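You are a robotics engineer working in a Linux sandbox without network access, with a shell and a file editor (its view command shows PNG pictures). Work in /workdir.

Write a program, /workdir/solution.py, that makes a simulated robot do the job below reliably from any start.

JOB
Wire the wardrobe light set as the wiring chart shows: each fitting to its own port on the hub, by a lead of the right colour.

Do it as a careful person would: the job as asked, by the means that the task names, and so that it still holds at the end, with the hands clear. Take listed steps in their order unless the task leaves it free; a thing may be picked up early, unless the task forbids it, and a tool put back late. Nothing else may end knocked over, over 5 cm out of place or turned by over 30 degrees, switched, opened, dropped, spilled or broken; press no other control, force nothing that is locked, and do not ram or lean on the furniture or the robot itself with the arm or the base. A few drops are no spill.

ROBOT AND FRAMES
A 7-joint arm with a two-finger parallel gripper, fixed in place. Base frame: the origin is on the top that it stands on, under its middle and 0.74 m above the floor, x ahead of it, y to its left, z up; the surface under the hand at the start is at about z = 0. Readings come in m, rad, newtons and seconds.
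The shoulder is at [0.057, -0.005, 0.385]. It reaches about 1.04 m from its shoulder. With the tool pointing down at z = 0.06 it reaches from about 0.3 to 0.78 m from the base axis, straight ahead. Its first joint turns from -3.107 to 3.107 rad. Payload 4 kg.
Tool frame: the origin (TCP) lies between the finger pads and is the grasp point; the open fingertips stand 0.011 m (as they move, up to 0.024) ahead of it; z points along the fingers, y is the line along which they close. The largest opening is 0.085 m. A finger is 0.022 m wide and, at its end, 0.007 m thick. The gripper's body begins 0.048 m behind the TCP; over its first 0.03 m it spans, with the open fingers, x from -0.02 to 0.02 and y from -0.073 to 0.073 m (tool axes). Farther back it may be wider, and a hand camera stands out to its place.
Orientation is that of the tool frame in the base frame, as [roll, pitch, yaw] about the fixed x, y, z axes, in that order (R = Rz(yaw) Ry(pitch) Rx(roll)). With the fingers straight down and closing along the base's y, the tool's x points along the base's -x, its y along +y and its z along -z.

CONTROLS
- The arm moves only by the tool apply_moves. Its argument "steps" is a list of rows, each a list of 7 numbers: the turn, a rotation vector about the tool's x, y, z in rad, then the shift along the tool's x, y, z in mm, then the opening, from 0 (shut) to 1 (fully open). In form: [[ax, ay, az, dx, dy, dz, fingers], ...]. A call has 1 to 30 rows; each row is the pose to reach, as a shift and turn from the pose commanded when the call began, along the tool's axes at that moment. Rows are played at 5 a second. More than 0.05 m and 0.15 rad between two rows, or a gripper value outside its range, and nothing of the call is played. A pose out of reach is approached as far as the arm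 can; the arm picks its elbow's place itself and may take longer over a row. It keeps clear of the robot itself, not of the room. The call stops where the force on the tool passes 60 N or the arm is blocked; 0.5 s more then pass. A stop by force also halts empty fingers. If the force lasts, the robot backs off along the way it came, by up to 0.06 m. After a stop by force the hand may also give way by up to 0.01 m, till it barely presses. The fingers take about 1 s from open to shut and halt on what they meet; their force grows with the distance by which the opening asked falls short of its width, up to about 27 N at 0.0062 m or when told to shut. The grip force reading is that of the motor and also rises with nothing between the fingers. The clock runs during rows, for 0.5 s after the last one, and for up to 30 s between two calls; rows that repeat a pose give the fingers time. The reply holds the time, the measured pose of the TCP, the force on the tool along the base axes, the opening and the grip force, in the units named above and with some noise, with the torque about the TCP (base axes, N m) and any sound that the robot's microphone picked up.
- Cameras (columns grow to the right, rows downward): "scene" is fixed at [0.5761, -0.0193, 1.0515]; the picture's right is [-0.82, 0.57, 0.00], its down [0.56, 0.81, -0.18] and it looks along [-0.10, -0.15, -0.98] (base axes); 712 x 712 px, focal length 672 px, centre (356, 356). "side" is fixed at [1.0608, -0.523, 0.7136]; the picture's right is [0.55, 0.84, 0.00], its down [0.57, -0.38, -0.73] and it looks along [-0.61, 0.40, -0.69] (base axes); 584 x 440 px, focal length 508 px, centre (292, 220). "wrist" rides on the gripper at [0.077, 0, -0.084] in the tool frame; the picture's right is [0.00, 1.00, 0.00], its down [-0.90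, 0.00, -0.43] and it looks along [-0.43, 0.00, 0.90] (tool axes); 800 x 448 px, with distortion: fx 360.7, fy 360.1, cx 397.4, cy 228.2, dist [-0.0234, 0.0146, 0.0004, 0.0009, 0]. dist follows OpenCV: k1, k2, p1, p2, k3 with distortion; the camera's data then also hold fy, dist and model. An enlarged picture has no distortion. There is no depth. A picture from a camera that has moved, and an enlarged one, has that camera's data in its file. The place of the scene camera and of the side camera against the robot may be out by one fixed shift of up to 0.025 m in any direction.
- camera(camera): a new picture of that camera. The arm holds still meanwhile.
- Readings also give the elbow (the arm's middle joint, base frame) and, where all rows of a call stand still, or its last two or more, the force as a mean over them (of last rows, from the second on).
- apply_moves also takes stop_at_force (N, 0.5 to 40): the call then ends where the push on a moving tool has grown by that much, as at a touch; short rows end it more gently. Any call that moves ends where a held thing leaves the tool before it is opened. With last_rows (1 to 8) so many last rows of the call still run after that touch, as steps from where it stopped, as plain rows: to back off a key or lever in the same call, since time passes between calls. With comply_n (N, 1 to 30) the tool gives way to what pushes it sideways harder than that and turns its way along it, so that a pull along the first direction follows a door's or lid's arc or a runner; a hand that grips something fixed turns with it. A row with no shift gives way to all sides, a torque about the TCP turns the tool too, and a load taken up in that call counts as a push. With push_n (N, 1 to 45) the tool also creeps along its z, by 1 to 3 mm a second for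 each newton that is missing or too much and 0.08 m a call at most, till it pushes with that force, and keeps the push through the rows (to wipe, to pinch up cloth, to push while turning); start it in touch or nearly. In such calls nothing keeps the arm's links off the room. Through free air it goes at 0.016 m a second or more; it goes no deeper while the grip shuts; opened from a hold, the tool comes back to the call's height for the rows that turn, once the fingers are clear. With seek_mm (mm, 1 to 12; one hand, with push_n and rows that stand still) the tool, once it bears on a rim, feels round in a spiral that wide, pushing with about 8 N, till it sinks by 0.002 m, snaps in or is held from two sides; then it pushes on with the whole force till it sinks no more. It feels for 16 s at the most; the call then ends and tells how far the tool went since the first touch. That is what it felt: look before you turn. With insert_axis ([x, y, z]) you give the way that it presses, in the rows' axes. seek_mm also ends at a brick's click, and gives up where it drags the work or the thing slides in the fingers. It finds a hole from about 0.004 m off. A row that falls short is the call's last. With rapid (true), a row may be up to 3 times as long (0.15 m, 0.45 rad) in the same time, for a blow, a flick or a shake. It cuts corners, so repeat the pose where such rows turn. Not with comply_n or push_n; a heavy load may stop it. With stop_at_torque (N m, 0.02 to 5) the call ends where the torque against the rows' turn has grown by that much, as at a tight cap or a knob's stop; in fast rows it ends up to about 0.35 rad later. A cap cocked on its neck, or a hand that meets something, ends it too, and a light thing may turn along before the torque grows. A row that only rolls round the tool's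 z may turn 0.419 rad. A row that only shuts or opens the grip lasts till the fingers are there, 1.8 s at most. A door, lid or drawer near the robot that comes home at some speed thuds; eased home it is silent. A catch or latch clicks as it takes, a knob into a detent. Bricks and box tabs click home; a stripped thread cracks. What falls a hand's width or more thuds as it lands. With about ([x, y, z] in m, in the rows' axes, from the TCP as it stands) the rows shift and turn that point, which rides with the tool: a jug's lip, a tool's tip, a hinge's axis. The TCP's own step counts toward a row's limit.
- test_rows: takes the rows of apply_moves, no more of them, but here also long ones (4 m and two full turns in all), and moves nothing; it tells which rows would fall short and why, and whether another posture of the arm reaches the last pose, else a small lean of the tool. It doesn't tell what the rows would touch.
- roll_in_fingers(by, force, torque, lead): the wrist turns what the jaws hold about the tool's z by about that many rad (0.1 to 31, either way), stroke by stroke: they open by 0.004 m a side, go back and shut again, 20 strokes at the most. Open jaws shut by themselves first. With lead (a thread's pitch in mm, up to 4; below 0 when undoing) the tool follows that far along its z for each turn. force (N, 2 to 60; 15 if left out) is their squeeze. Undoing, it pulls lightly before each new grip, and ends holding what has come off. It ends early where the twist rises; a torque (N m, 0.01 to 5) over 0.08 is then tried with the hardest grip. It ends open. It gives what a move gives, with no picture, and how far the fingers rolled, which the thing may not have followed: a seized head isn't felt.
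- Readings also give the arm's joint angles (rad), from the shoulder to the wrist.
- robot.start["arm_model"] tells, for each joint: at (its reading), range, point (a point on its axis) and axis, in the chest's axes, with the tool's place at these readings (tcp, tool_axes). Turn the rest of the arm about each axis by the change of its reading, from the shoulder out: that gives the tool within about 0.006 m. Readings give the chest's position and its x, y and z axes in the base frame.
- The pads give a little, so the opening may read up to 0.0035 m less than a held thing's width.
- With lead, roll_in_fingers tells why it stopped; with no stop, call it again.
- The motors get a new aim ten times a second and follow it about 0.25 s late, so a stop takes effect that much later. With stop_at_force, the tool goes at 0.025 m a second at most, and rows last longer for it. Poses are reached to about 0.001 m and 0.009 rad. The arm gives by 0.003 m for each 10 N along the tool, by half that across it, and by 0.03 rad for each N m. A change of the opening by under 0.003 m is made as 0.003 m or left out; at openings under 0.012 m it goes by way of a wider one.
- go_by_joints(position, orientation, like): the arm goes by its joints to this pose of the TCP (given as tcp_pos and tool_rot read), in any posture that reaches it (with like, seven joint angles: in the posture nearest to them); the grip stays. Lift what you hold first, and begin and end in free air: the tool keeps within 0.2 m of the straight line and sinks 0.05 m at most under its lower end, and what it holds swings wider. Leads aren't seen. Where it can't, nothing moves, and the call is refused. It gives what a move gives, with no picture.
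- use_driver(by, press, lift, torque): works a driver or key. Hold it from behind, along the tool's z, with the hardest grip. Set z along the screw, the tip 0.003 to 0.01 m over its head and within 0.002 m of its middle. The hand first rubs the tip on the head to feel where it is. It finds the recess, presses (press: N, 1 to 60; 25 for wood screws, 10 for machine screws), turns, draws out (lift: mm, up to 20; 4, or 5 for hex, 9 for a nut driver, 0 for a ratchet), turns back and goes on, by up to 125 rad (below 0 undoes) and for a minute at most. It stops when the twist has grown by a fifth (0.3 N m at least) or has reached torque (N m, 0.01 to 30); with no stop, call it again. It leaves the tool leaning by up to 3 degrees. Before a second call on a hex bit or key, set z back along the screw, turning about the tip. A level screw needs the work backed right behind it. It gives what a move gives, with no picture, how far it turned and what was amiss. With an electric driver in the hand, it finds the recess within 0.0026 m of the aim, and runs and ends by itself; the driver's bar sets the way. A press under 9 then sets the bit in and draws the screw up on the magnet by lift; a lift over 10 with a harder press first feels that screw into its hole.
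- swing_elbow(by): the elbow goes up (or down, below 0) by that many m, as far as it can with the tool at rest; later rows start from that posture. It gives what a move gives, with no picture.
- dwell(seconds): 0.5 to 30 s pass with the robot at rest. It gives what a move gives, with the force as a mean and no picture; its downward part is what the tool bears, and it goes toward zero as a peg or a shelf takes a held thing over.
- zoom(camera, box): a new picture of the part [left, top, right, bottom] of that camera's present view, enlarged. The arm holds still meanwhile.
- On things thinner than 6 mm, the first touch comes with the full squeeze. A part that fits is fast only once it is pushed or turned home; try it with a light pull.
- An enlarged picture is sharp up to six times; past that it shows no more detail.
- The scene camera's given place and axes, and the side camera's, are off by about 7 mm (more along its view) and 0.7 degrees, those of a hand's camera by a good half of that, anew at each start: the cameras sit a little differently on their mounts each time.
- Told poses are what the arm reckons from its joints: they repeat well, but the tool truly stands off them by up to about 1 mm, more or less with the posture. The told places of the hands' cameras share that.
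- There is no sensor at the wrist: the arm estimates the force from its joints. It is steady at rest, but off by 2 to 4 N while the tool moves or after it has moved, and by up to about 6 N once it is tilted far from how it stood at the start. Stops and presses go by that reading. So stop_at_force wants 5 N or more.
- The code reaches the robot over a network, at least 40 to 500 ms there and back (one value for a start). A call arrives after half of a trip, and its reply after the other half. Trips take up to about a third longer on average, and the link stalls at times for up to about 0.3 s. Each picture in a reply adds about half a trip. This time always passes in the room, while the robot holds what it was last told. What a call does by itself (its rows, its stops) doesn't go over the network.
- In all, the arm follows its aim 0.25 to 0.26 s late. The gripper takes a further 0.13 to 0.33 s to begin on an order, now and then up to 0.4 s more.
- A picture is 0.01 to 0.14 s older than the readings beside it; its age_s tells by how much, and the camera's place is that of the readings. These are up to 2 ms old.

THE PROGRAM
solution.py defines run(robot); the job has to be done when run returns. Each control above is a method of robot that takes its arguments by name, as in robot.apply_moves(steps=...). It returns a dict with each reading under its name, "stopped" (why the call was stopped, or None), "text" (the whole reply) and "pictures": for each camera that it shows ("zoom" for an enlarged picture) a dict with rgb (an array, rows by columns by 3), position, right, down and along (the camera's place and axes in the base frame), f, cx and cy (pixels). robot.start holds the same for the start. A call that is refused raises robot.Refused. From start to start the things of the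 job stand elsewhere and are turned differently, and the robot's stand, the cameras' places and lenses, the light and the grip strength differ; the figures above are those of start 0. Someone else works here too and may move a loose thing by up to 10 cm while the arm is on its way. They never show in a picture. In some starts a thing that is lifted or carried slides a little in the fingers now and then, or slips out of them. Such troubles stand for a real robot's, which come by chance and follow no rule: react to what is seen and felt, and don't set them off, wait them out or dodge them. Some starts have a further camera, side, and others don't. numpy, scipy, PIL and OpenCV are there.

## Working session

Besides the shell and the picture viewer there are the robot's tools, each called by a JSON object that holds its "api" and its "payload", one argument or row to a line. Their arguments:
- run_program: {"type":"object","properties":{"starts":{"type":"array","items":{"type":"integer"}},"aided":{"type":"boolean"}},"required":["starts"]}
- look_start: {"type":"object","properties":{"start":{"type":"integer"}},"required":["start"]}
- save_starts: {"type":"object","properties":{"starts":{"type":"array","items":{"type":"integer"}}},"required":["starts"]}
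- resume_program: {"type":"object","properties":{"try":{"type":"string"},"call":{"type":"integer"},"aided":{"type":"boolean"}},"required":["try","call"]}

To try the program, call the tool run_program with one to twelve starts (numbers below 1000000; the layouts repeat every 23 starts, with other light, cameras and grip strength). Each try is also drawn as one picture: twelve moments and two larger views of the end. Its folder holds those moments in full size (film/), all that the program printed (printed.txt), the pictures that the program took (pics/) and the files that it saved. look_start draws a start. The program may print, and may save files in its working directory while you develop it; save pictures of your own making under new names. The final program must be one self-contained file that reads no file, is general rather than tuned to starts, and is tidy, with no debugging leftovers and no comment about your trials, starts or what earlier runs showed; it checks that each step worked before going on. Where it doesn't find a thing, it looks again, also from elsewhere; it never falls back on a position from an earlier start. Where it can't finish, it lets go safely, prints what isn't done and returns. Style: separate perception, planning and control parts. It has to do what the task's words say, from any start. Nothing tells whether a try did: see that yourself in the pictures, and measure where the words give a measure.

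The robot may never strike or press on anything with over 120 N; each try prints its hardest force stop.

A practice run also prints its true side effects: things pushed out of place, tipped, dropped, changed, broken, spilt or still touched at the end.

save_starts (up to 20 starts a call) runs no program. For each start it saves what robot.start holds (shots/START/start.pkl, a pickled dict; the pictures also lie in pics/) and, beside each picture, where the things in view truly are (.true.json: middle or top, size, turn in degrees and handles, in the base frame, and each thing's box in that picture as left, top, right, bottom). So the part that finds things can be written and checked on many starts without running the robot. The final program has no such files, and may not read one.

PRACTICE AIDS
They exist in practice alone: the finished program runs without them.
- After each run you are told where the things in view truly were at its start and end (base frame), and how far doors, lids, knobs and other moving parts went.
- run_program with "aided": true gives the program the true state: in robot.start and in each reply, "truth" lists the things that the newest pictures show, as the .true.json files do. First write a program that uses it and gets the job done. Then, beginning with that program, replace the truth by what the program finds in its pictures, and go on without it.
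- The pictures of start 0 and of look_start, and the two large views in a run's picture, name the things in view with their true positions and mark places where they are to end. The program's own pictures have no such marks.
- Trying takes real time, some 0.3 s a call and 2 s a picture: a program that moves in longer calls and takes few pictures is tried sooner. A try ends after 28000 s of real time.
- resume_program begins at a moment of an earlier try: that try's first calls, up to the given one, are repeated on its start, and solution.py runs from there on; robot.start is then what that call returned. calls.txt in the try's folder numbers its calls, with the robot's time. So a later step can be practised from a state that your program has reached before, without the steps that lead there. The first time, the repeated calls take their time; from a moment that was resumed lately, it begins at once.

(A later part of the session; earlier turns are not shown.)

```bash
cd /workdir/dev; cat src/50_paths.py; cat src/70_control.py
```

```text
# ----------------------------------------------------------------------------
# Planning: the arm and its paths
# ----------------------------------------------------------------------------

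def hand_rot(forward, pitch=0.0, roll=0.0):
    """The tool's axes with the fingers down and the camera behind; a positive pitch leans the wrist forward."""
    back, side = -unit(forward), level(np.cross(UP, forward))
    return np.c_[back, side, np.cross(back, side)] @ turn([roll, 0, 0]) @ turn([0, pitch, 0])


def wrist_of(pose):
    return pose.pos - WRIST_LENGTH * pose.rot[..., 2]


def line(start, end, stride=0.04):
    """Poses along the straight way from start to end."""
    count = int(max(norm(end.pos - start.pos) / stride, start.angle_to(end) / 0.13)) + 1
    return [start.toward(end, (k + 1) / count) for k in range(count)]


class Chain:
    """The arm's kinematics, for many postures at once."""

    STIFFNESS = np.array([1300, 1300, 600, 600, 300, 300, 300])

    def __init__(self, start):
        model, chest = start["arm_model"], Pose(np.array(start["chest position"]), np.array(start["chest axes"]).T)
        self.points, self.axes = chest.outer(model["point"]), unit(model["axis"] @ chest.rot.T)
        self.at, (self.low, self.high) = np.array(model["at"]), np.array(model["range"]).T
        self.tool = Pose(np.array(start["tcp_pos"]), Rotation.from_euler("xyz", start["tool_rot"]).as_matrix())
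        self.shoulder = at_height(self.points[0], self.points[1, 2])

    def forward(self, joints):
        """The tool's places and axes, the joints' places and the Jacobians."""
        rot, shift = np.tile(np.eye(3), (len(joints), 1, 1)), np.zeros((len(joints), 3))
        points, axes = [], []
        for point, axis, angles in zip(self.points, self.axes, (joints - self.at).T):
            points.append(rot @ point + shift)
            axes.append(rot @ axis)
            rot = rot @ turn(np.outer(angles, axis))
            shift = points[-1] - rot @ point
        points, axes, pos = np.stack(points, 1), np.stack(axes, 1), rot @ self.tool.pos + shift
        return pos, rot @ self.tool.rot, points, np.dstack([np.cross(axes, pos[:, None] - points), axes]).swapaxes(1, 2)

    def step(self, joints, pos, rot):
        """The least joint motions toward the tool poses, and how far off those were."""
        now_pos, now_rot, _, jacobian = self.forward(joints)
        error = np.c_[pos - now_pos, turn_vector(rot @ now_rot.swapaxes(1, 2))]
        across = jacobian.swapaxes(1, 2)
        return (across @ np.linalg.solve(jacobian @ across + 1e-5 * np.eye(6), error[..., None]))[..., 0], norm(error)

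    def margin(self, joints):
        return np.minimum(joints - self.low, self.high - joints).min(-1)

    def postures(self, pose):
        """Postures that reach a pose: the elbow swung to several places, shoulder and wrist either way round."""
        def ball_joint(rot):
            first, middle = bearing(rot[:, 2]), np.arccos(np.clip(rot[2, 2], -1, 1))
            last = -bearing((turn([0, -middle, 0]) @ turn(-first * UP) @ rot)[:, 0])
            return np.array([[first, middle, last], [first + np.pi, -middle, last + np.pi]])

        upper, fore = norm(self.points[3] - self.shoulder), norm(self.points[5] - self.points[3])
        offset = wrist_of(pose) - self.shoulder
        bend = np.arccos(np.clip((offset @ offset - upper ** 2 - fore ** 2) / (2 * upper * fore), -1, 1))
        dip = np.arccos(unit(offset)[2]) - np.arctan2(fore * np.sin(bend), upper + fore * np.cos(bend))
        hand = pose.rot @ self.forward(np.zeros((1, 7)))[1][0].T
        joints = []
        for swing in np.linspace(-1.1, 1.1, 11):
            upper_arm = turn(swing * unit(offset)) @ turn(bearing(offset) * UP) @ turn([0, dip, 0])
            joints += [np.r_[shoulder, bend, wrist * [-1, 1, 1]] for shoulder in ball_joint(upper_arm)
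                       for wrist in ball_joint(turn([0, -bend, 0]) @ upper_arm.T @ hand)]
        joints = np.array(joints)
        for _ in range(3):
            change, error = self.step(joints, pose.pos, pose.rot)
            joints = wrapped(joints + change)
        return joints[(error < 1e-3) & (self.margin(joints) > 0.08) & (np.abs(joints[:, 0] - bearing(offset)) < 1.9)]

    def give(self, joints, force, moment):
        """The shift and the turn by which the aim must lead the tool for it to exert a force and a moment."""
        jacobian = self.forward(joints[None])[3][0]
        return np.split(jacobian / self.STIFFNESS @ jacobian.T @ np.r_[force, moment], 2)


class Room:
    """What stands on the table, as boxes, each with its frame."""

    def __init__(self, kit=None, chart=None, plugged=()):
        self.boxes = [(BASE, box) for box in STAND_BOXES]
        self.screens = list(self.boxes)
        if kit is not None:
            half = CHART_HALF_WIDTH + (0.01 if chart else 0.15)
            self.screens.append((chart or chart_frame(kit), np.array([[-half, 0, -0.16], [half, CHART_LENGTH + 0.01, 0.008]])))
            batten = np.array([BATTEN_BOX[0], at_height(BATTEN_BOX[1], FITTING_BOXES[0][1, 2])])
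            self.boxes = self.screens + [(kit, PLATE_BOX), (kit, HUB_BOX), (kit, batten)]
            self.boxes += [(kit, PORTS[port] + MM * np.array([[-7, -40, -20], [7, 0, 7]])) for port in plugged]

    def distance(self, points):
        local = {frame: frame.inner(points) for frame in {frame for frame, _ in self.boxes}}
        return np.min([box_distance(local[frame], box) for frame, box in self.boxes], 0)

    def clearances(self, pos, rot):
        """The room round the hand's body and round its fingers, at each tool pose."""
        points = pos[:, None] + np.vstack([HAND_BALLS[:, :3], FINGER_POINTS]) @ rot.swapaxes(1, 2)
        distances = np.minimum(self.distance(points), points[..., 2] + 0.004)
        return (distances[:, :len(HAND_BALLS)] - HAND_BALLS[:, 3]).min(1), distances[:, len(HAND_BALLS):].min(1)

    def arm_clearance(self, joint_points):
        shoulder, elbow, wrist = (joint_points[:, k] for k in (1, 3, 5))
        points = np.concatenate([np.linspace(shoulder, elbow, 8)[3:-1], np.linspace(elbow, wrist, 5)])
        return np.minimum(self.distance(points), points[..., 2] - 0.12).min(0) - 0.055


@dataclass(eq=False)
class Plan:
    """Poses to go through, poses that must be possible afterwards, a cost, and what was chosen."""
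    path: list
    onward: list = field(default_factory=list)
    cost: float = 0.0
    choice: object = None


class Paths:
    """Shapes paths for the hand and tries them out on the arm's model."""

    NEAREST, FARTHEST, HIGH = 0.256, 0.722, 0.44

    def __init__(self, chain):
        self.chain, self.room = chain, Room()

    def possible(self, *poses):
        """Whether all these poses are within reach and leave the hand free."""
        poses = Pose(np.array([pose.pos for pose in poses]), np.array([pose.rot for pose in poses]))
        reach = norm(wrist_of(poses) - self.chain.shoulder)
        if reach.min() < self.NEAREST or reach.max() > self.FARTHEST:
            return False
        body, fingers = self.room.clearances(poses.pos, poses.rot)
        return body.min() > 0.003 and fingers.min() > 0

    def strain(self, pose):
        """The cost of working near the limits of the arm's reach."""
        reach = norm(wrist_of(pose) - self.chain.shoulder)
        return 2 * ramp(min(reach - self.NEAREST, self.FARTHEST - reach), 0.03, 0) ** 2

    def within_reach(self, pose):
        """The pose, moved toward or away from the arm's base as far as the arm needs."""
        offset = wrist_of(pose) - self.chain.shoulder
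        radii = np.sqrt(np.maximum(np.array([self.NEAREST + 0.01, self.FARTHEST - 0.015]) ** 2 - offset[2] ** 2, 0.24 ** 2))
        return pose.shifted((np.clip(norm(offset[:2]), *radii) - norm(offset[:2])) * level(offset))

    def raised(self, pose, height):
        return pose if pose.pos[2] >= height else self.within_reach(Pose(at_height(pose.pos, height), pose.rot))

    def sweep(self, start, end, spin=0.0, gentle=False):
        """Poses on which the wrist goes round the base while the hand spins by about the angle given."""
        def coordinates(pose):
            offset, tilt = wrist_of(pose) - self.chain.shoulder, np.cross(pose.rot[:, 2], UP)
            lean = unit(tilt) * np.arctan2(norm(tilt), -pose.rot[2, 2])
            return np.r_[norm(offset), np.arcsin(unit(offset)[2]), bearing(offset), bearing(-turn(-lean) @ pose.rot[:, 0]), lean]

        def poses_at(shares):
            values = first + np.outer(0.5 - 0.5 * np.cos(np.pi * shares) if gentle else shares, last - first)
            reach, rise, around, spins = values[:, :4].T
            rots = turn(values[:, 4:]) @ turn(np.outer(spins, UP)) @ hand_rot(heading(0.0))
            wrists = (reach * np.cos(rise))[:, None] * heading(around) + np.outer(reach * np.sin(rise), UP)
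            return self.chain.shoulder + wrists + WRIST_LENGTH * rots[..., 2], rots

        first, last = coordinates(start), coordinates(end)
        last[3] = first[3] + spin + wrapped(last[3] - first[3] - spin)
        places, rots = poses_at(np.linspace(0, 1, 21))
        rate = max(norm(np.diff(places, axis=0)).max() / 0.044, norm(turn_vector(rots[1:] @ rots[:-1].swapaxes(1, 2))).max() / 0.135)
        count = int(np.ceil(20 * rate - 0.01))
        return [Pose(*pair) for pair in zip(*poses_at(np.arange(1, count + 1) / count))] if count else []

    def route(self, *poses, gentle=False):
        return [pose for start, end in zip(poses, poses[1:]) for pose in self.sweep(start, end, gentle=gentle)]

    def transits(self, start, end, heights=(0.15, 0.36), gentle=False):
        """Ways up, across and down from start to end: at each height, with the hand spun either way round."""
        tops = {max(height, min(start.pos[2], end.pos[2])): (self.raised(start, height), self.raised(end, height))
                for height in heights}
        return [self.sweep(start, up) + self.sweep(up, over, spin, gentle) + self.sweep(over, end)
                for up, over in tops.values() for spin in (np.pi, -np.pi)]

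    def rehearse(self, postures, plans):
        """The cost of following each plan from its posture; infinite where the arm cannot.

        What lies further ahead is less certain, so there the joints must keep more slack.
        """
        def slack(joints, pos, rot):
            body, fingers = self.room.clearances(pos, rot)
            body = np.minimum(body, self.room.arm_clearance(self.chain.forward(joints)[2]))
            return np.c_[(self.chain.margin(joints) - 0.02) / 0.3, body / 0.03, fingers / MM, (np.abs(joints[:, 5]) - 0.05) / 0.5]

        paths = [plan.path + plan.onward for plan in plans]
        joints, lengths = np.array(postures, float), np.array([len(path) for path in paths])
        certain = np.array([len(plan.path) + 1 for plan in plans])
        least = np.ones((len(paths), 4))
        floor = np.minimum(slack(joints, *self.chain.forward(joints)[:2]) - 0.05, 0)
        alive = np.ones(len(paths), bool)
        for row in range(lengths.max()):
            live = np.flatnonzero(alive & (row < lengths))
            if not len(live):
                break
            pos, rot = np.array([paths[k][row].pos for k in live]), np.array([paths[k][row].rot for k in live])
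            moved = joints[live]
            for share in (0.5, 1, 1):
                change, error = self.chain.step(moved, pos, rot)
                moved = moved + share * change
            now = slack(moved, pos, rot)
            floor[certain == row] = [0.08, 0, 0, 0.3]
            alive[live] = (error < 0.02) & (np.abs(moved - joints[live]).max(1) < 0.6) & (now >= floor[live]).all(1)
            joints[live], least[live] = moved, np.minimum(least[live], now)
        return np.where(alive, lengths / 40 + (1 - least) ** 2 @ [2, 2, 1, 2.5] + [plan.cost for plan in plans], np.inf)

    def best(self, joints, plans):
        """The cheapest plan that the arm can follow from its posture, or None."""
        if not plans:
            return None
        costs = self.rehearse([joints] * len(plans), plans)
        return replace(plans[costs.argmin()], cost=costs.min()) if np.isfinite(costs.min()) else None

    def direct_approach(self, pose, joints, plans):
        """The best of the plans, with the way to its first pose put before it."""
        return self.best(joints, [replace(plan, path=transit + plan.path)
                                  for plan in plans for transit in self.transits(pose, plan.path[0])])

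    def changeovers(self, joints, plans):
        """Pairs of a plan that begins high up and the posture to begin it in, the best first."""
        pairs = []
        for plan in plans:
            high = self.raised(plan.path[0], self.HIGH)
            lowered = replace(plan, path=[high] + self.sweep(high, plan.path[0]) + plan.path)
            pairs += [(lowered, posture) for posture in self.chain.postures(high)]
        if not pairs:
            return []
        postures = np.array([posture for _, posture in pairs])
        costs = self.rehearse(postures, [plan for plan, _ in pairs])
        costs += 2 + 0.1 * np.abs(postures - joints).max(1) + 0.3 * np.abs(postures[:, 2])
        costs[self.room.arm_clearance(self.chain.forward(postures)[2]) < 0.01] = np.inf
        return [(replace(pairs[k][0], cost=costs[k]), postures[k]) for k in np.argsort(costs)[:6] if np.isfinite(costs[k])]


# ----------------------------------------------------------------------------
# Control: the arm and the hand's camera
# ----------------------------------------------------------------------------

class Arm:
    """Sends motions to the robot and keeps its last readings."""

    def __init__(self, robot):
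        self.robot, self.heard = robot, set()
        self.paths = Paths(Chain(robot.start))
        self.read(robot.start)
        self.aim, self.opening = self.pose, min(self.gap, WIDEST_GAP)

    def read(self, reply):
        self.pose = Pose(np.array(reply["tcp_pos"]), Rotation.from_euler("xyz", reply["tool_rot"]).as_matrix())
        self.joints, self.force, self.gap = np.array(reply["joint angles"]), np.array(reply["wrist_force"]), reply["finger_gap"]

    def call(self, control, **arguments):
        try:
            reply = getattr(self.robot, control)(**arguments)
        except self.robot.Refused as refusal:
            raise Setback(f"{control} was refused: {refusal}") from None
        self.heard.update(re.findall(r"\w+", " ".join(re.findall(r"heard: (.*)", reply["text"]))))
        if "tcp_pos" in reply:
            self.read(reply)
        return reply

    def follow(self, poses, pressing=False, **stops):
        """Aim at the poses in turn; returns why the arm stopped early, if it did."""
        for part in np.array_split(np.array(poses), -(-len(poses) // 22)):
            rows = [[*turn_vector(self.aim.rot.T @ pose.rot), *self.aim.inner(pose.pos) / MM, self.opening / WIDEST_GAP]
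                    for pose in part]
            stopped = self.call("apply_moves", steps=np.round(rows, 5).tolist(), **stops)["stopped"]
            self.aim = part[-1] if pressing and not stopped else self.pose
            if stopped:
                return stopped
        return None

    def move(self, poses):
        """Go through poses in free air and come to rest at the last."""
        if poses:
            stopped = self.follow(poses + poses[-1:])
            if stopped or norm(self.pose.pos - poses[-1].pos) > 0.008 or self.pose.angle_to(poses[-1]) > 0.05:
                raise Setback(f"the hand did not arrive ({stopped or 'out of reach'})")

    def settle(self, pose):
        """Go straight to a near pose, as exactly as the arm can."""
        for _ in range(4):
            if norm(self.pose.pos - pose.pos) < 0.35 * MM and self.pose.angle_to(pose) < 0.01:
                break
            self.move(line(self.pose, pose, 0.02))

    def set_gap(self, gap):
        if gap != self.opening:
            self.opening = gap
            self.follow([self.aim], pressing=True)

    def rise(self, height):
        self.move(self.paths.sweep(self.pose, self.paths.raised(self.pose, height)))

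    def choose(self, plans):
        """The best of the plans, which begin where the hand is."""
        plan = self.paths.best(self.joints, plans)
        if plan is None:
            raise Setback("the arm has no way on from here")
        return plan

    def carry_out(self, plans):
        plan = self.choose(plans)
        self.move(plan.path)
        return plan

    def approach(self, plans, cost_limit=np.inf):
        """Bring the empty hand along the best of the plans, in another posture if need be; None where none is possible."""
        direct = self.paths.direct_approach(self.pose, self.joints, plans)
        direct = direct if direct and direct.cost < cost_limit else None
        if direct is None or direct.cost > min(plan.cost + len(plan.onward) / 40 for plan in plans) + 3:
            for plan, posture in self.paths.changeovers(self.joints, plans):
                if plan.cost < (direct.cost if direct else cost_limit) and self.change_posture(plan.path[0], posture):
                    self.move(plan.path)
                    return plan
            direct = direct and self.paths.direct_approach(self.pose, self.joints, plans)
        if direct:
            self.move(direct.path)
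        return direct

    def change_posture(self, pose, posture):
        try:
            self.rise(self.paths.HIGH - 0.01)
        except Setback:
            if self.pose.pos[2] < 0.2:
                raise
        try:
            self.call("go_by_joints", position=pose.pos.tolist(), like=posture.tolist(),
                      orientation=Rotation.from_matrix(pose.rot).as_euler("xyz").tolist())
        except Setback:
            return False
        self.aim = self.pose
        if np.abs(self.joints - posture).max() > 0.3 or norm(self.pose.pos - pose.pos) > 0.01:
            raise Setback("the arm did not take up the posture")
        return True


class Eye:
    """The hand's camera."""

    HALF = 0.6

    def __init__(self, arm, start):
        self.arm, self.error = arm, np.zeros(6)
        self.lens = Picture(start["pictures"]["wrist"])
        self.mount = Pose(arm.pose.inner(self.lens.told.pos), arm.pose.rot.T @ self.lens.told.rot)
        self.size = np.array(self.lens.rgb.shape[1::-1])

    def whole(self):
        return Picture(self.arm.call("camera", camera="wrist")["pictures"]["wrist"], self.arm.gap).remount(self.error)

    def part(self, middle, share):
        """An enlarged picture of a share of the view's width, round a pixel."""
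        half = share * self.size / 2
        middle = np.clip(middle, half, self.size - half)
        reply = self.arm.call("zoom", camera="wrist", box=[int(round(x)) for x in (*middle - half, *middle + half)])
        return Picture(reply["pictures"]["zoom"], self.arm.gap).remount(self.error)

    def halves(self):
        return [self.part([side, 0], self.HALF) for side in (0, self.size[0])]

    def placed_lens(self):
        self.lens.told = Pose(self.arm.pose.outer(self.mount.pos), self.arm.pose.rot @ self.mount.rot)
        self.lens.gap = self.arm.gap
        return self.lens.remount(self.error)

    def looks_down_on(self, place):
        lens = self.placed_lens()
        return unit(lens.camera.pos - place)[2] > 0.7 and lens.sample(place, cv2.erode(lens.open_view(), disc(20), borderValue=0)) > 0.99

    def close_up(self, place, radius):
        lens = self.placed_lens()
        return self.part(lens.project(place), np.clip(2 * radius / lens.pixel_size(place) / self.size[1], 0.17, 1))
```

```bash
cd /workdir/dev; cat src/60_tasks.py
```

```text
# ----------------------------------------------------------------------------
# Planning: views, grasps and carries
# ----------------------------------------------------------------------------

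class Viewpoints:
    """Many poses of the hand round a place, and what its camera would see from each."""

    def __init__(self, paths, around, mount, lens, count=7000):
        chance = np.random.default_rng(0)
        pos = around.outer(chance.uniform([-0.55, -0.38, 0.16], [0.55, 0.15, 0.46], (count, 3)))
        rot = (turn(at_height(chance.uniform(-0.35, 0.35, (count, 2)), 0))
               @ turn(np.outer(chance.uniform(-np.pi, np.pi, count), UP)) @ hand_rot(heading(0.0)))
        offset = wrist_of(Pose(pos, rot)) - paths.chain.shoulder
        usable = ((norm(offset[:, :2]) > 0.27) & (norm(offset) < 0.7) & (np.abs(bearing(offset) + 0.4) < 2.0)
                  & (np.minimum(*paths.room.clearances(pos, rot)) > 0.05))
        self.pos, self.rot, self.paths, self.lens = pos[usable], rot[usable], paths, lens
        self.eyes, self.axes = self.pos + self.rot @ mount.pos, self.rot @ mount.rot

    def sharpness(self, views, places, normal):
        """Pixels to a millimetre for each view and place; less on a slant, zero out of sight."""
        rays = np.float32(places) - np.float32(self.eyes[views, None])
        local = rays @ np.float32(self.axes[views])
        slopes = local[..., :2] / np.maximum(local[..., 2:], 1e-3)
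        shown = (np.abs(slopes) < 0.93 * self.lens.centre / self.lens.focal).all(-1) & ~behind_gripper(slopes * [0.7, 1] + [0, 0.03], 0.0)
        return shown * np.maximum(-unit(rays) @ normal, 0) ** 2 * MM * self.lens.focal[0] / norm(rays)

    def plans(self, places, normal, merit, unlike=()):
        """Plans for the views of these places with the highest merit(sharpness), and unlike earlier poses."""
        novelty = np.ones(len(self.pos))
        for pose in unlike:
            novelty = np.minimum(novelty, 0.5 * norm(turn_vector(self.rot @ pose.rot.T)) + 2 * norm(self.pos - pose.pos))
        views = np.argsort(-novelty * merit(self.sharpness(slice(None), places, normal)))[:150]
        hidden = np.any([box_between(frame.inner(self.eyes[views, None]), frame.inner(places + 0.012 * normal), box)
                         for frame, box in self.paths.room.boxes], 0)
        merits = novelty[views] * merit(self.sharpness(views, places, normal) * ~hidden)
        return [Plan([Pose(self.pos[views[k]], self.rot[views[k]])], cost=5 * (1 - merits[k] / merits.max()), choice=merits[k])
                for k in np.argsort(-merits)[:16] if merits[k] > 0]


@dataclass(eq=False)
class Hold:
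    """A piece by which a lead can be taken; ahead is the length of lead from there to the wanted plug."""
    piece: Piece
    cord: Cord
    ahead: float
    clutter: float


def zone_distance(kit, wires, places):
    """How far places lie outside the room that these wires' cords take up once they are plugged in."""
    def core(wire):
        left, right = np.sort(PORTS[[wire.hub, wire.fitting], 0])
        half = max((right - left) / 2 - 0.035, 0.015)
        return np.array([[-half, -0.07, -1], [half, 0.09, 1]]) + [(left + right) / 2, 0, 0]

    return np.min([box_distance(kit.inner(places), core(wire)) for wire in wires], 0) - 0.06


class Holds:
    """The holds that a scene offers, as options: triples of a cost, a wire and a hold."""

    DOUBTFUL = 20

    def __init__(self, scene, wires):
        self.scene, self.wires = scene, wires
        self.wired = [wire for wire in wires if {wire.hub, wire.fitting} <= scene.seated.keys()]

    def lies_in(self, places, wires):
        return bool(wires) and zone_distance(self.scene.table.kit, wires, places).min() < 0

    def may_be_wired(self, cord, place):
        """Whether what shows at a place of a cord may be a lead that is done, which seams in the map can double."""
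        def by_port(plug):
            return any(norm(plug.centre - seated.plug.centre) < 0.05 for seated in self.scene.seated.values())

        if cord.far_plug:
            return by_port(cord.plug) and by_port(cord.far_plug)
        return self.lies_in(place, [wire for wire in self.wired if wire.colour == cord.plug.colour])

    def on_plug(self, cord):
        plug = replace(cord.plug, centre=self.scene.table.resting_place(cord.plug.centre, BODY_RADIUS))
        return Hold(plug, cord, 0.0, clutter(self.scene.leads_at, cord.plug))

    def on_cord(self, cord, toward_plug=True):
        """Holds along a cord, for fetching the plug that it was followed from or else the one at its far end."""
        scene, colour = self.scene, cord.plug.colour
        for k in range(6, len(cord.points) - 6, 3):
            chord, length = cord.points[k - 2] - cord.points[k + 2], k * Cord.STEP - TAIL_END
            piece = Piece(colour, cord.points[k], unit(chord if toward_plug else -chord), False)
            shows = cord_likeness(partial(scene.colour_at, colour=colour), piece.centre, piece.axis) > 0.2
            if shows and not self.may_be_wired(cord, piece.centre):
                yield Hold(replace(piece, centre=scene.table.resting_place(piece.centre, CORD_RADIUS)), cord,
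                           length if toward_plug else LEAD_LENGTH - length, clutter(scene.leads_at, piece))

    def first_ends(self, wires, burying):
        """Options to plug a spare lead in for one of the wires, or to move one out of their way.

        burying is the cost of laying a wire over another lead.
        """
        def hindering(wire, besides):
            return [cord.plug.colour for cord in spare if self.lies_in(cord.whole(), [wire]) and not cord.may_be(besides)]

        in_ports = [cord.plug for cord in self.scene.seated.values()]
        spare = [cord for cord in self.scene.loose if cord.far_plug not in in_ports and len(cord.points) > 8
                 and not self.may_be_wired(cord, cord.plug.centre)]
        options = [(self.DOUBTFUL, wire, self.on_plug(cord)) for cord in self.scene.loose for wire in wires
                   if cord not in spare and cord.far_plug not in in_ports and wire.colour == cord.plug.colour]
        for cord in spare:
            crossed = 1.5 * self.scene.crossings(cord) - self.lies_in(cord.whole(), self.wires)
            uses = [(crossed + burying * any(hindering(wire, cord)), wire) for wire in wires if wire.colour == cord.plug.colour]
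            clearings = [(crossed + bool(uses) + 0.5 * sum(colour != wire.colour for colour in hindering(wire, cord)), wire)
                         for wire in wires if self.lies_in(cord.whole(), [wire])]
            options += [(cost, wire, self.on_plug(cord)) for cost, wire in uses]
            if moves := uses + clearings:
                cost, wire = min(moves, key=itemgetter(0))
                options += [(cost + 8 * abs(hold.ahead - LEAD_LENGTH / 2), wire, hold) for hold in self.on_cord(cord)]
        return options

    def free_end(self, wire, anchor, earlier, expected):
        """Options to take the free end of the lead in the anchor port, which was laid out since the earlier scene."""
        def evidence(cord):
            to_anchor = cord.far_plug is not None and norm(cord.far_plug.centre - seated.plug.centre) < 0.05
            arrived = mean_cover(earlier.leads_at, cord.plug.centre, cord.plug.axis, [-9, 0, 9], [-3, 0, 3]) < 0.6
            signs = [(2, to_anchor), (2, seated.far_plug is cord.plug), (-2, cord.far_plug and not to_anchor),
                     (1, arrived), (1, expected is not None and norm(cord.plug.centre - expected) < 0.1),
                     (0.5, len(cord.points) > 15), (0.5, norm(cord.points[-1] - seated.plug.centre) < 0.12),
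                     (-0.9, self.may_be_wired(cord, cord.plug.centre))]
            return sum(weight for weight, sign in signs if sign)

        seated = self.scene.seated[anchor]
        near = [cord for cord in self.scene.loose if norm(cord.plug.centre - seated.plug.centre) < LEAD_LENGTH + 0.03]
        belief, cord = max(((evidence(cord), cord) for cord in near), key=itemgetter(0), default=(0, None))
        holds = [self.on_plug(cord), *self.on_cord(cord)] if belief > 1 else self.on_cord(seated, toward_plug=False)
        return [(8 * hold.ahead + 6 * ramp(hold.ahead, 0.15, 0.2) + self.DOUBTFUL * (belief < 3), wire, hold)
                for hold in holds if 0 <= hold.ahead < 0.29]


def plug_grasp(plug, pitch):
    """The fingers astride a plug's body, their tips just above what it lies on and its front free."""
    under, rot = BODY_RADIUS - 0.8 * MM - FINGER_HALF * abs(np.sin(pitch)), hand_rot(plug.axis, pitch)
    return Pose(plug.at(-3 * MM - 9 * MM * max(pitch, 0)) + under * hand_rot(plug.axis)[:, 2] - FINGERTIP * rot[:, 2], rot)


def cord_grasp(kit, cord, forward, pitch):
    """The fingers astride a cord with their lowest part, which reaches past it or down to what it lies on."""
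    rot = hand_rot(forward, pitch)
    pinch = Pose(cord.centre - rot @ [0.8 * FINGER_HALF * np.clip(5 * -rot[2, 0], -1, 1), 0, FINGERTIP], rot)
    lowest = pinch.outer([[-FINGER_HALF, 0, FINGERTIP], [FINGER_HALF, 0, FINGERTIP]])[:, 2].min()
    return pinch.shifted(-min(lowest - support_height(kit, cord.centre) + 0.5 * MM, 6 * MM) * UP)


def backed_off(tool, by):
    return tool.shifted(-by * tool.rot[:, 2])


def fingertip_depth(held):
    """How far the fingertips reach below a held piece that is level."""
    return ((held.centre - FINGER_POINTS) @ hand_rot(heading(0.0), pitch_of(held))[2]).max()


def in_tool(piece, tool):
    return replace(piece, centre=tool.inner(piece.centre), axis=piece.axis @ tool.rot)


def pitch_of(held):
    return np.arctan(held.axis[2] / held.axis[0])


def holding_at(held, centre, forward, roll=0.0):
    """The tool's pose that puts a held piece at a place, pointing forward."""
    rot = hand_rot(-np.sign(held.axis[0]) * forward, pitch_of(held), roll)
    return Pose(centre - rot @ held.centre, rot)


class Carries:
    """Plans how leads are taken up, carried to the ports and laid down."""

    STAND_OFF, OVER_KIT, HANGING = 15 * MM, 0.125, 0.46
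    PLUG_PITCHES = (0.0, 0.12, -0.12, 0.24, -0.24, 0.34, -0.34)
    CORD_PITCHES = (0.0, 0.25, -0.25, 0.5, -0.5, 0.7, -0.7, 0.85, -0.85)

    def __init__(self, paths, kit, wires):
        self.paths, self.kit, self.wires, self.inward = paths, kit, wires, kit.rot[:, 1]

    def mouth(self, port):
        return self.kit.outer(PORTS[port])

    def seat(self, mouth, held, roll):
        return holding_at(held, mouth - SEATED * self.inward, self.inward, roll)

    def rolls(self, port, held):
        """The least rolls of the hand about a held plug with which it can work at a port."""
        def workable(roll):
            seat = self.seat(self.mouth(port), held, roll)
            aim = norm(wrist_of(seat.shifted(0.025 * self.inward)) - self.paths.chain.shoulder)
            return (self.paths.NEAREST < aim < self.paths.FARTHEST
                    and self.paths.possible(seat, seat.shifted(-0.028 * self.inward)))

        return list(itertools.islice(filter(workable, sorted(np.linspace(-0.48, 0.48, 13), key=abs)), 2))

    def descent(self, port, held, roll):
        """The pose over a port, the way down to just before it, and the way on into it."""
        seat = self.seat(self.mouth(port), held, roll)
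        before = seat.shifted(-self.STAND_OFF * self.inward)
        over = self.paths.within_reach(before.shifted(0.06 * UP - 0.01 * self.inward))
        return over, self.paths.sweep(over, before), [seat]

    def close_views(self, grasp):
        """Two poses from which the hand's camera looks straight down at a grasp, and from one side."""
        aside = 0.055 * np.sign((self.paths.chain.shoulder + 0.45 * level(grasp.pos - self.paths.chain.shoulder) - grasp.pos)
                                @ grasp.rot[:, 1])
        return [self.paths.within_reach(Pose(grasp.outer(offset), grasp.rot))
                for offset in ([-0.05, 0, -0.115], [-0.015, aside, -0.115])]

    def revisits(self, port):
        """Plans that bring the hand over a plug in its port, so that it can press it."""
        plans = []
        for pitch in self.PLUG_PITCHES:
            plug = Piece("", self.mouth(port) - SEATED * self.inward, self.inward)
            held = in_tool(plug, plug_grasp(plug, pitch))
            for roll in self.rolls(port, held):
                seat = self.seat(self.mouth(port), held, roll)
                onward = line(backed_off(seat, 0.03), seat.shifted(-0.025 * self.inward)) + [seat]
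                plans.append(Plan([backed_off(seat, 0.06), backed_off(seat, 0.03)], onward, 4 * abs(pitch) + 3 * abs(roll), roll))
        return plans

    def awkwardness(self, places):
        """The cost of having to take a plug up from each place."""
        radius = norm((places - self.paths.chain.shoulder)[..., :2])
        return (6 * ramp(radius, 0.32, 0.2) ** 2 + 6 * ramp(radius, 0.6, 0.76) ** 2
                + 6 * ramp(box_distance(at_height(places, 0.08), STAND_BOXES[0]), 0.09, 0.02) ** 2)

    def landings(self, room, port, next_port):
        """Costs and places before a port over which to let a lead's hanging plug down."""
        mouth, side = at_height(self.mouth(port), 0), np.sign(PORTS[next_port, 0] - PORTS[port, 0])
        angles, runs = lattice(np.linspace(-1.5, 1.5, 31), [0.2, 0.24, 0.28]).reshape(-1, 2).T
        aways = heading(bearing(-self.inward) + angles)
        spots = np.array([mouth + (runs + further)[:, None] * aways @ turn(aside * UP)
                          for aside in (-0.2, 0, 0.2) for further in (0.01, 0.055, 0.1)])
        by_stand = box_distance(at_height(np.linspace(mouth, spots.mean(0), 8), 0.08), STAND_BOXES[0]).min(0)
        costs = (np.mean(14 * ramp(room(spots), 0.06, -0.02) ** 2 + 2 * self.awkwardness(spots), 0)
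                 + 4 * ramp(by_stand, 0.04, -0.02) ** 2 + 0.5 * np.abs(angles - 0.4 * side) + 5 * np.abs(runs - 0.24))
        chosen = []
        for _ in range(3):
            k = costs.argmin()
            chosen.append((costs[k], mouth + runs[k] * aways[k]))
            costs[np.abs(angles - angles[k]) < 0.35] = np.inf
        return chosen

    def hoists(self, start, over):
        """Ways to lift a lead clear of the table and to swing it over to a pose."""
        lifted = self.paths.raised(start, over.pos[2])
        rise = self.paths.route(start, self.paths.raised(start, min(start.pos[2] + 0.1, over.pos[2])), lifted)
        return [rise + self.paths.sweep(lifted, over, spin, gentle=True) for spin in (np.pi, -np.pi)]

    def loose_carries(self, start, held, port, landings):
        """Plans that hang a lead from its plug and lay it out toward a port, so that the other plug lies free."""
        plans = []
        for roll, (cost, landing) in itertools.product(self.rolls(port, held), landings):
            over_port, down, onward = self.descent(port, held, roll)
            forward = level(self.mouth(port) - landing)
            over, touch = (self.paths.within_reach(holding_at(held, at_height(landing, z), forward))
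                           for z in (self.HANGING, LEAD_LENGTH - 0.055))
            laying = self.paths.route(over, touch, over_port) + down
            plans += [Plan(hoist + laying, onward, cost + 3 * abs(roll), (roll, at_height(touch.pos, 0) - 0.07 * forward))
                      for hoist in self.hoists(start, over)]
        return plans

    def tethered_carries(self, start, held, port, anchor):
        """Plans that bring the free plug of a lead, seated in the anchor port, round to another port."""
        forward, side = level(start.rot @ held.axis), np.sign(PORTS[port, 0] - PORTS[anchor, 0])
        offset = at_height(start.outer(held.centre) - self.mouth(anchor), 0)
        slack = at_height(self.mouth(anchor) + min(norm(offset), 0.25) * unit(offset), self.OVER_KIT)
        lifted = self.paths.within_reach(holding_at(held, slack, forward))
        facing = self.paths.within_reach(holding_at(held, self.kit.outer([PORTS[port, 0], -0.08, self.OVER_KIT]), self.inward))
        rise = self.paths.route(start, self.paths.within_reach(start.shifted(0.06 * UP - 0.01 * unit(offset))), lifted)
        bent = wrapped(bearing(forward) - bearing(-self.inward))
        plans = []
        for roll, way in itertools.product(self.rolls(port, held), (side, -side)):
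            over_port, down, onward = self.descent(port, held, roll)
            path = rise + self.paths.sweep(lifted, facing, way * np.pi - bent) + self.paths.sweep(facing, over_port) + down
            plans.append(Plan(path, onward, 3 * abs(roll) + 20 * abs(PORTS[port, 0] - PORTS[anchor, 0]) * (way != side), (roll, None)))
        return plans

    def leashed(self, start, path, held, anchor, length):
        """The path, drawn in where it would pull on a lead that is held this far from its plug in the anchor port."""
        tail = self.mouth(anchor) + (TAIL_END - SEATED) * self.inward
        offsets = [pose.outer(held.centre) - tail for pose in [start, *path]]
        radius = max(length + TAIL_END - 0.02, norm(offsets[0]) - 3 * MM)
        return [pose.shifted(-max(norm(offset) - radius, 0) * unit(offset)) for pose, offset in zip(path, offsets[1:])]

    def parkings(self, start, held, ahead, scene, room, anchor=None):
        """Plans that lay a held lead down so that the plug ahead comes to lie free and within easy reach."""
        chance, count = np.random.default_rng(0), 4000
        if anchor is None:
            ends = self.kit.outer(chance.uniform(*WORK_AREA, (count, 3)))
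            ways, hang = heading(chance.uniform(-np.pi, np.pi, count)), max(ahead, LEAD_LENGTH - ahead)
            forwards = ways if ahead < 0.1 else np.cross(UP, ways) * chance.choice([-1, 1], (count, 1))
        else:
            forwards = heading(bearing(-self.inward) + chance.uniform(-1.5, 1.5, count))
            ends = at_height(self.mouth(anchor), 0) + (LEAD_LENGTH - ahead) * chance.uniform(0.55, 0.9, (count, 1)) * forwards
            ways, hang = -forwards, min(ahead, 0.6 * (LEAD_LENGTH - ahead))
        run = 0.8 * min(max(hang - 0.04, 0), 0.3)
        touches = ends - run * ways
        spots = ends + ahead * forwards if ahead < 0.1 else ends - (ahead - 0.04) * ways
        costs = (10 * ramp(room(spots), 0.08, -0.02) ** 2 + self.awkwardness(spots) + 0.5 * self.awkwardness(ends)
                 + 3 * ramp(room(ends), 0.02, 0.0) + norm(touches - start.pos))
        if anchor is None:
            trail = np.linspace(ends, ends - hang * ways, 8)
            costs += (8 * ramp(scene.edge_distance(trail).min(0), 0.08, 0.02) + 0.5 * self.awkwardness(touches)
                      + 50 * box_distance(self.kit.inner(spots), WORK_AREA)
                      + 5 * ramp(self.paths.room.distance(at_height(trail, 0.06)).min(0), 0.12, 0.02) ** 2
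                      + 12 * ramp(zone_distance(self.kit, self.wires, trail).min(0), 0.08, 0.0) ** 2
                      + 2 * ramp(room(trail), 0.04, 0.0).mean(0) + ramp(np.abs(self.kit.inner(trail)[..., 0]), 0.3, 0.1).mean(0))
        else:
            dragged = (start.pos - ends) @ (start.rot @ held.axis)
            costs += 8 * (LEAD_LENGTH - ahead - norm(ends - self.mouth(anchor))) + 6 * ramp(dragged, 0.2, 0) * (ahead > hang + 0.03)
        plans = []
        for _ in range(8):
            k = costs.argmin()
            over, touch, low, end = (self.paths.within_reach(holding_at(held, at_height(place, z), forwards[k])) for place, z in (
                (touches[k], max(hang + 0.065 * (anchor is None), self.OVER_KIT)), (touches[k], max(hang - 0.02, 0.06)),
                (ends[k], 0.04), (ends[k], fingertip_depth(held) + 5 * MM)))
            for hoist in self.hoists(start, over):
                path = hoist + self.paths.route(over, touch, low, end)
                plans.append(Plan(path if anchor is None else self.leashed(start, path, held, anchor, LEAD_LENGTH - ahead),
                                  cost=costs[k], choice=spots[k]))
            costs[norm(ends - ends[k]) + 0.1 * norm(forwards - forwards[k]) < 0.06] = np.inf
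        return plans

    def lowerings(self, start, anchor):
        """Plans that simply lower the hand to the table before the kit, turned as it is."""
        def lowered(place):
            return Pose(at_height(place, 0.008 - (FINGER_POINTS @ start.rot[2]).min()), start.rot)

        home = start.pos if anchor is None else self.mouth(anchor)
        places = self.kit.outer(at_height(lattice(np.linspace(-0.4, 0.4, 9), [-0.02, -0.1, -0.16, -0.24]).reshape(-1, 2), 0))
        return [Plan(transit, cost=5 * ramp(zone_distance(self.kit, self.wires, place), 0.1, -0.05), choice=place)
                for place in places if norm((place - home)[:2]) < 0.3 and self.paths.possible(lowered(place))
                for transit in self.paths.transits(start, lowered(place), heights=[0.15])]

    def grasps(self, piece):
        """Costs and poses of the grasps of a piece that are within reach and leave the hand free, the best first."""
        if piece.is_plug:
            grasps = [(5 * abs(pitch), plug_grasp(piece, pitch)) for pitch in self.PLUG_PITCHES]
        else:
            grasps = [(3 * abs(pitch) + abs(skew), cord_grasp(self.kit, piece, way * turn(skew * UP) @ piece.axis, pitch))
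                      for way, pitch, skew in itertools.product((1, -1), self.CORD_PITCHES, (0, -0.45, 0.45))
                      if abs(skew) <= abs(pitch)]
        return sorted(((cost + self.paths.strain(grasp), grasp) for cost, grasp in grasps
                       if self.paths.possible(grasp, backed_off(grasp, 0.05))), key=itemgetter(0))

    def viewings(self, piece, carries, count):
        """Plans to look closely at a piece, after which one of its count best grasps and carries(grasp, held) can follow."""
        plans = []
        for cost, grasp in self.grasps(piece)[:count]:
            first, second = self.close_views(grasp)
            taking = self.paths.route(first, second, backed_off(grasp, 0.05), grasp)
            plans += [Plan([first], taking + carry.path + carry.onward, cost + carry.cost, second)
                      for carry in carries(grasp, in_tool(piece, grasp))]
        return plans

    def takings(self, start, piece, carries):
        """Plans that lead to just over a grasp, which is their choice, from which the piece can be carried."""
        plans = []
        for cost, grasp in self.grasps(piece)[:12]:
            if start.angle_to(grasp) < 1.2:
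                path = self.paths.route(start, backed_off(grasp, 0.05), backed_off(grasp, 0.015))
                plans += [Plan(path, [grasp] + carry.path + carry.onward, cost + carry.cost, grasp)
                          for carry in carries(grasp, in_tool(piece, grasp))]
        return plans
```

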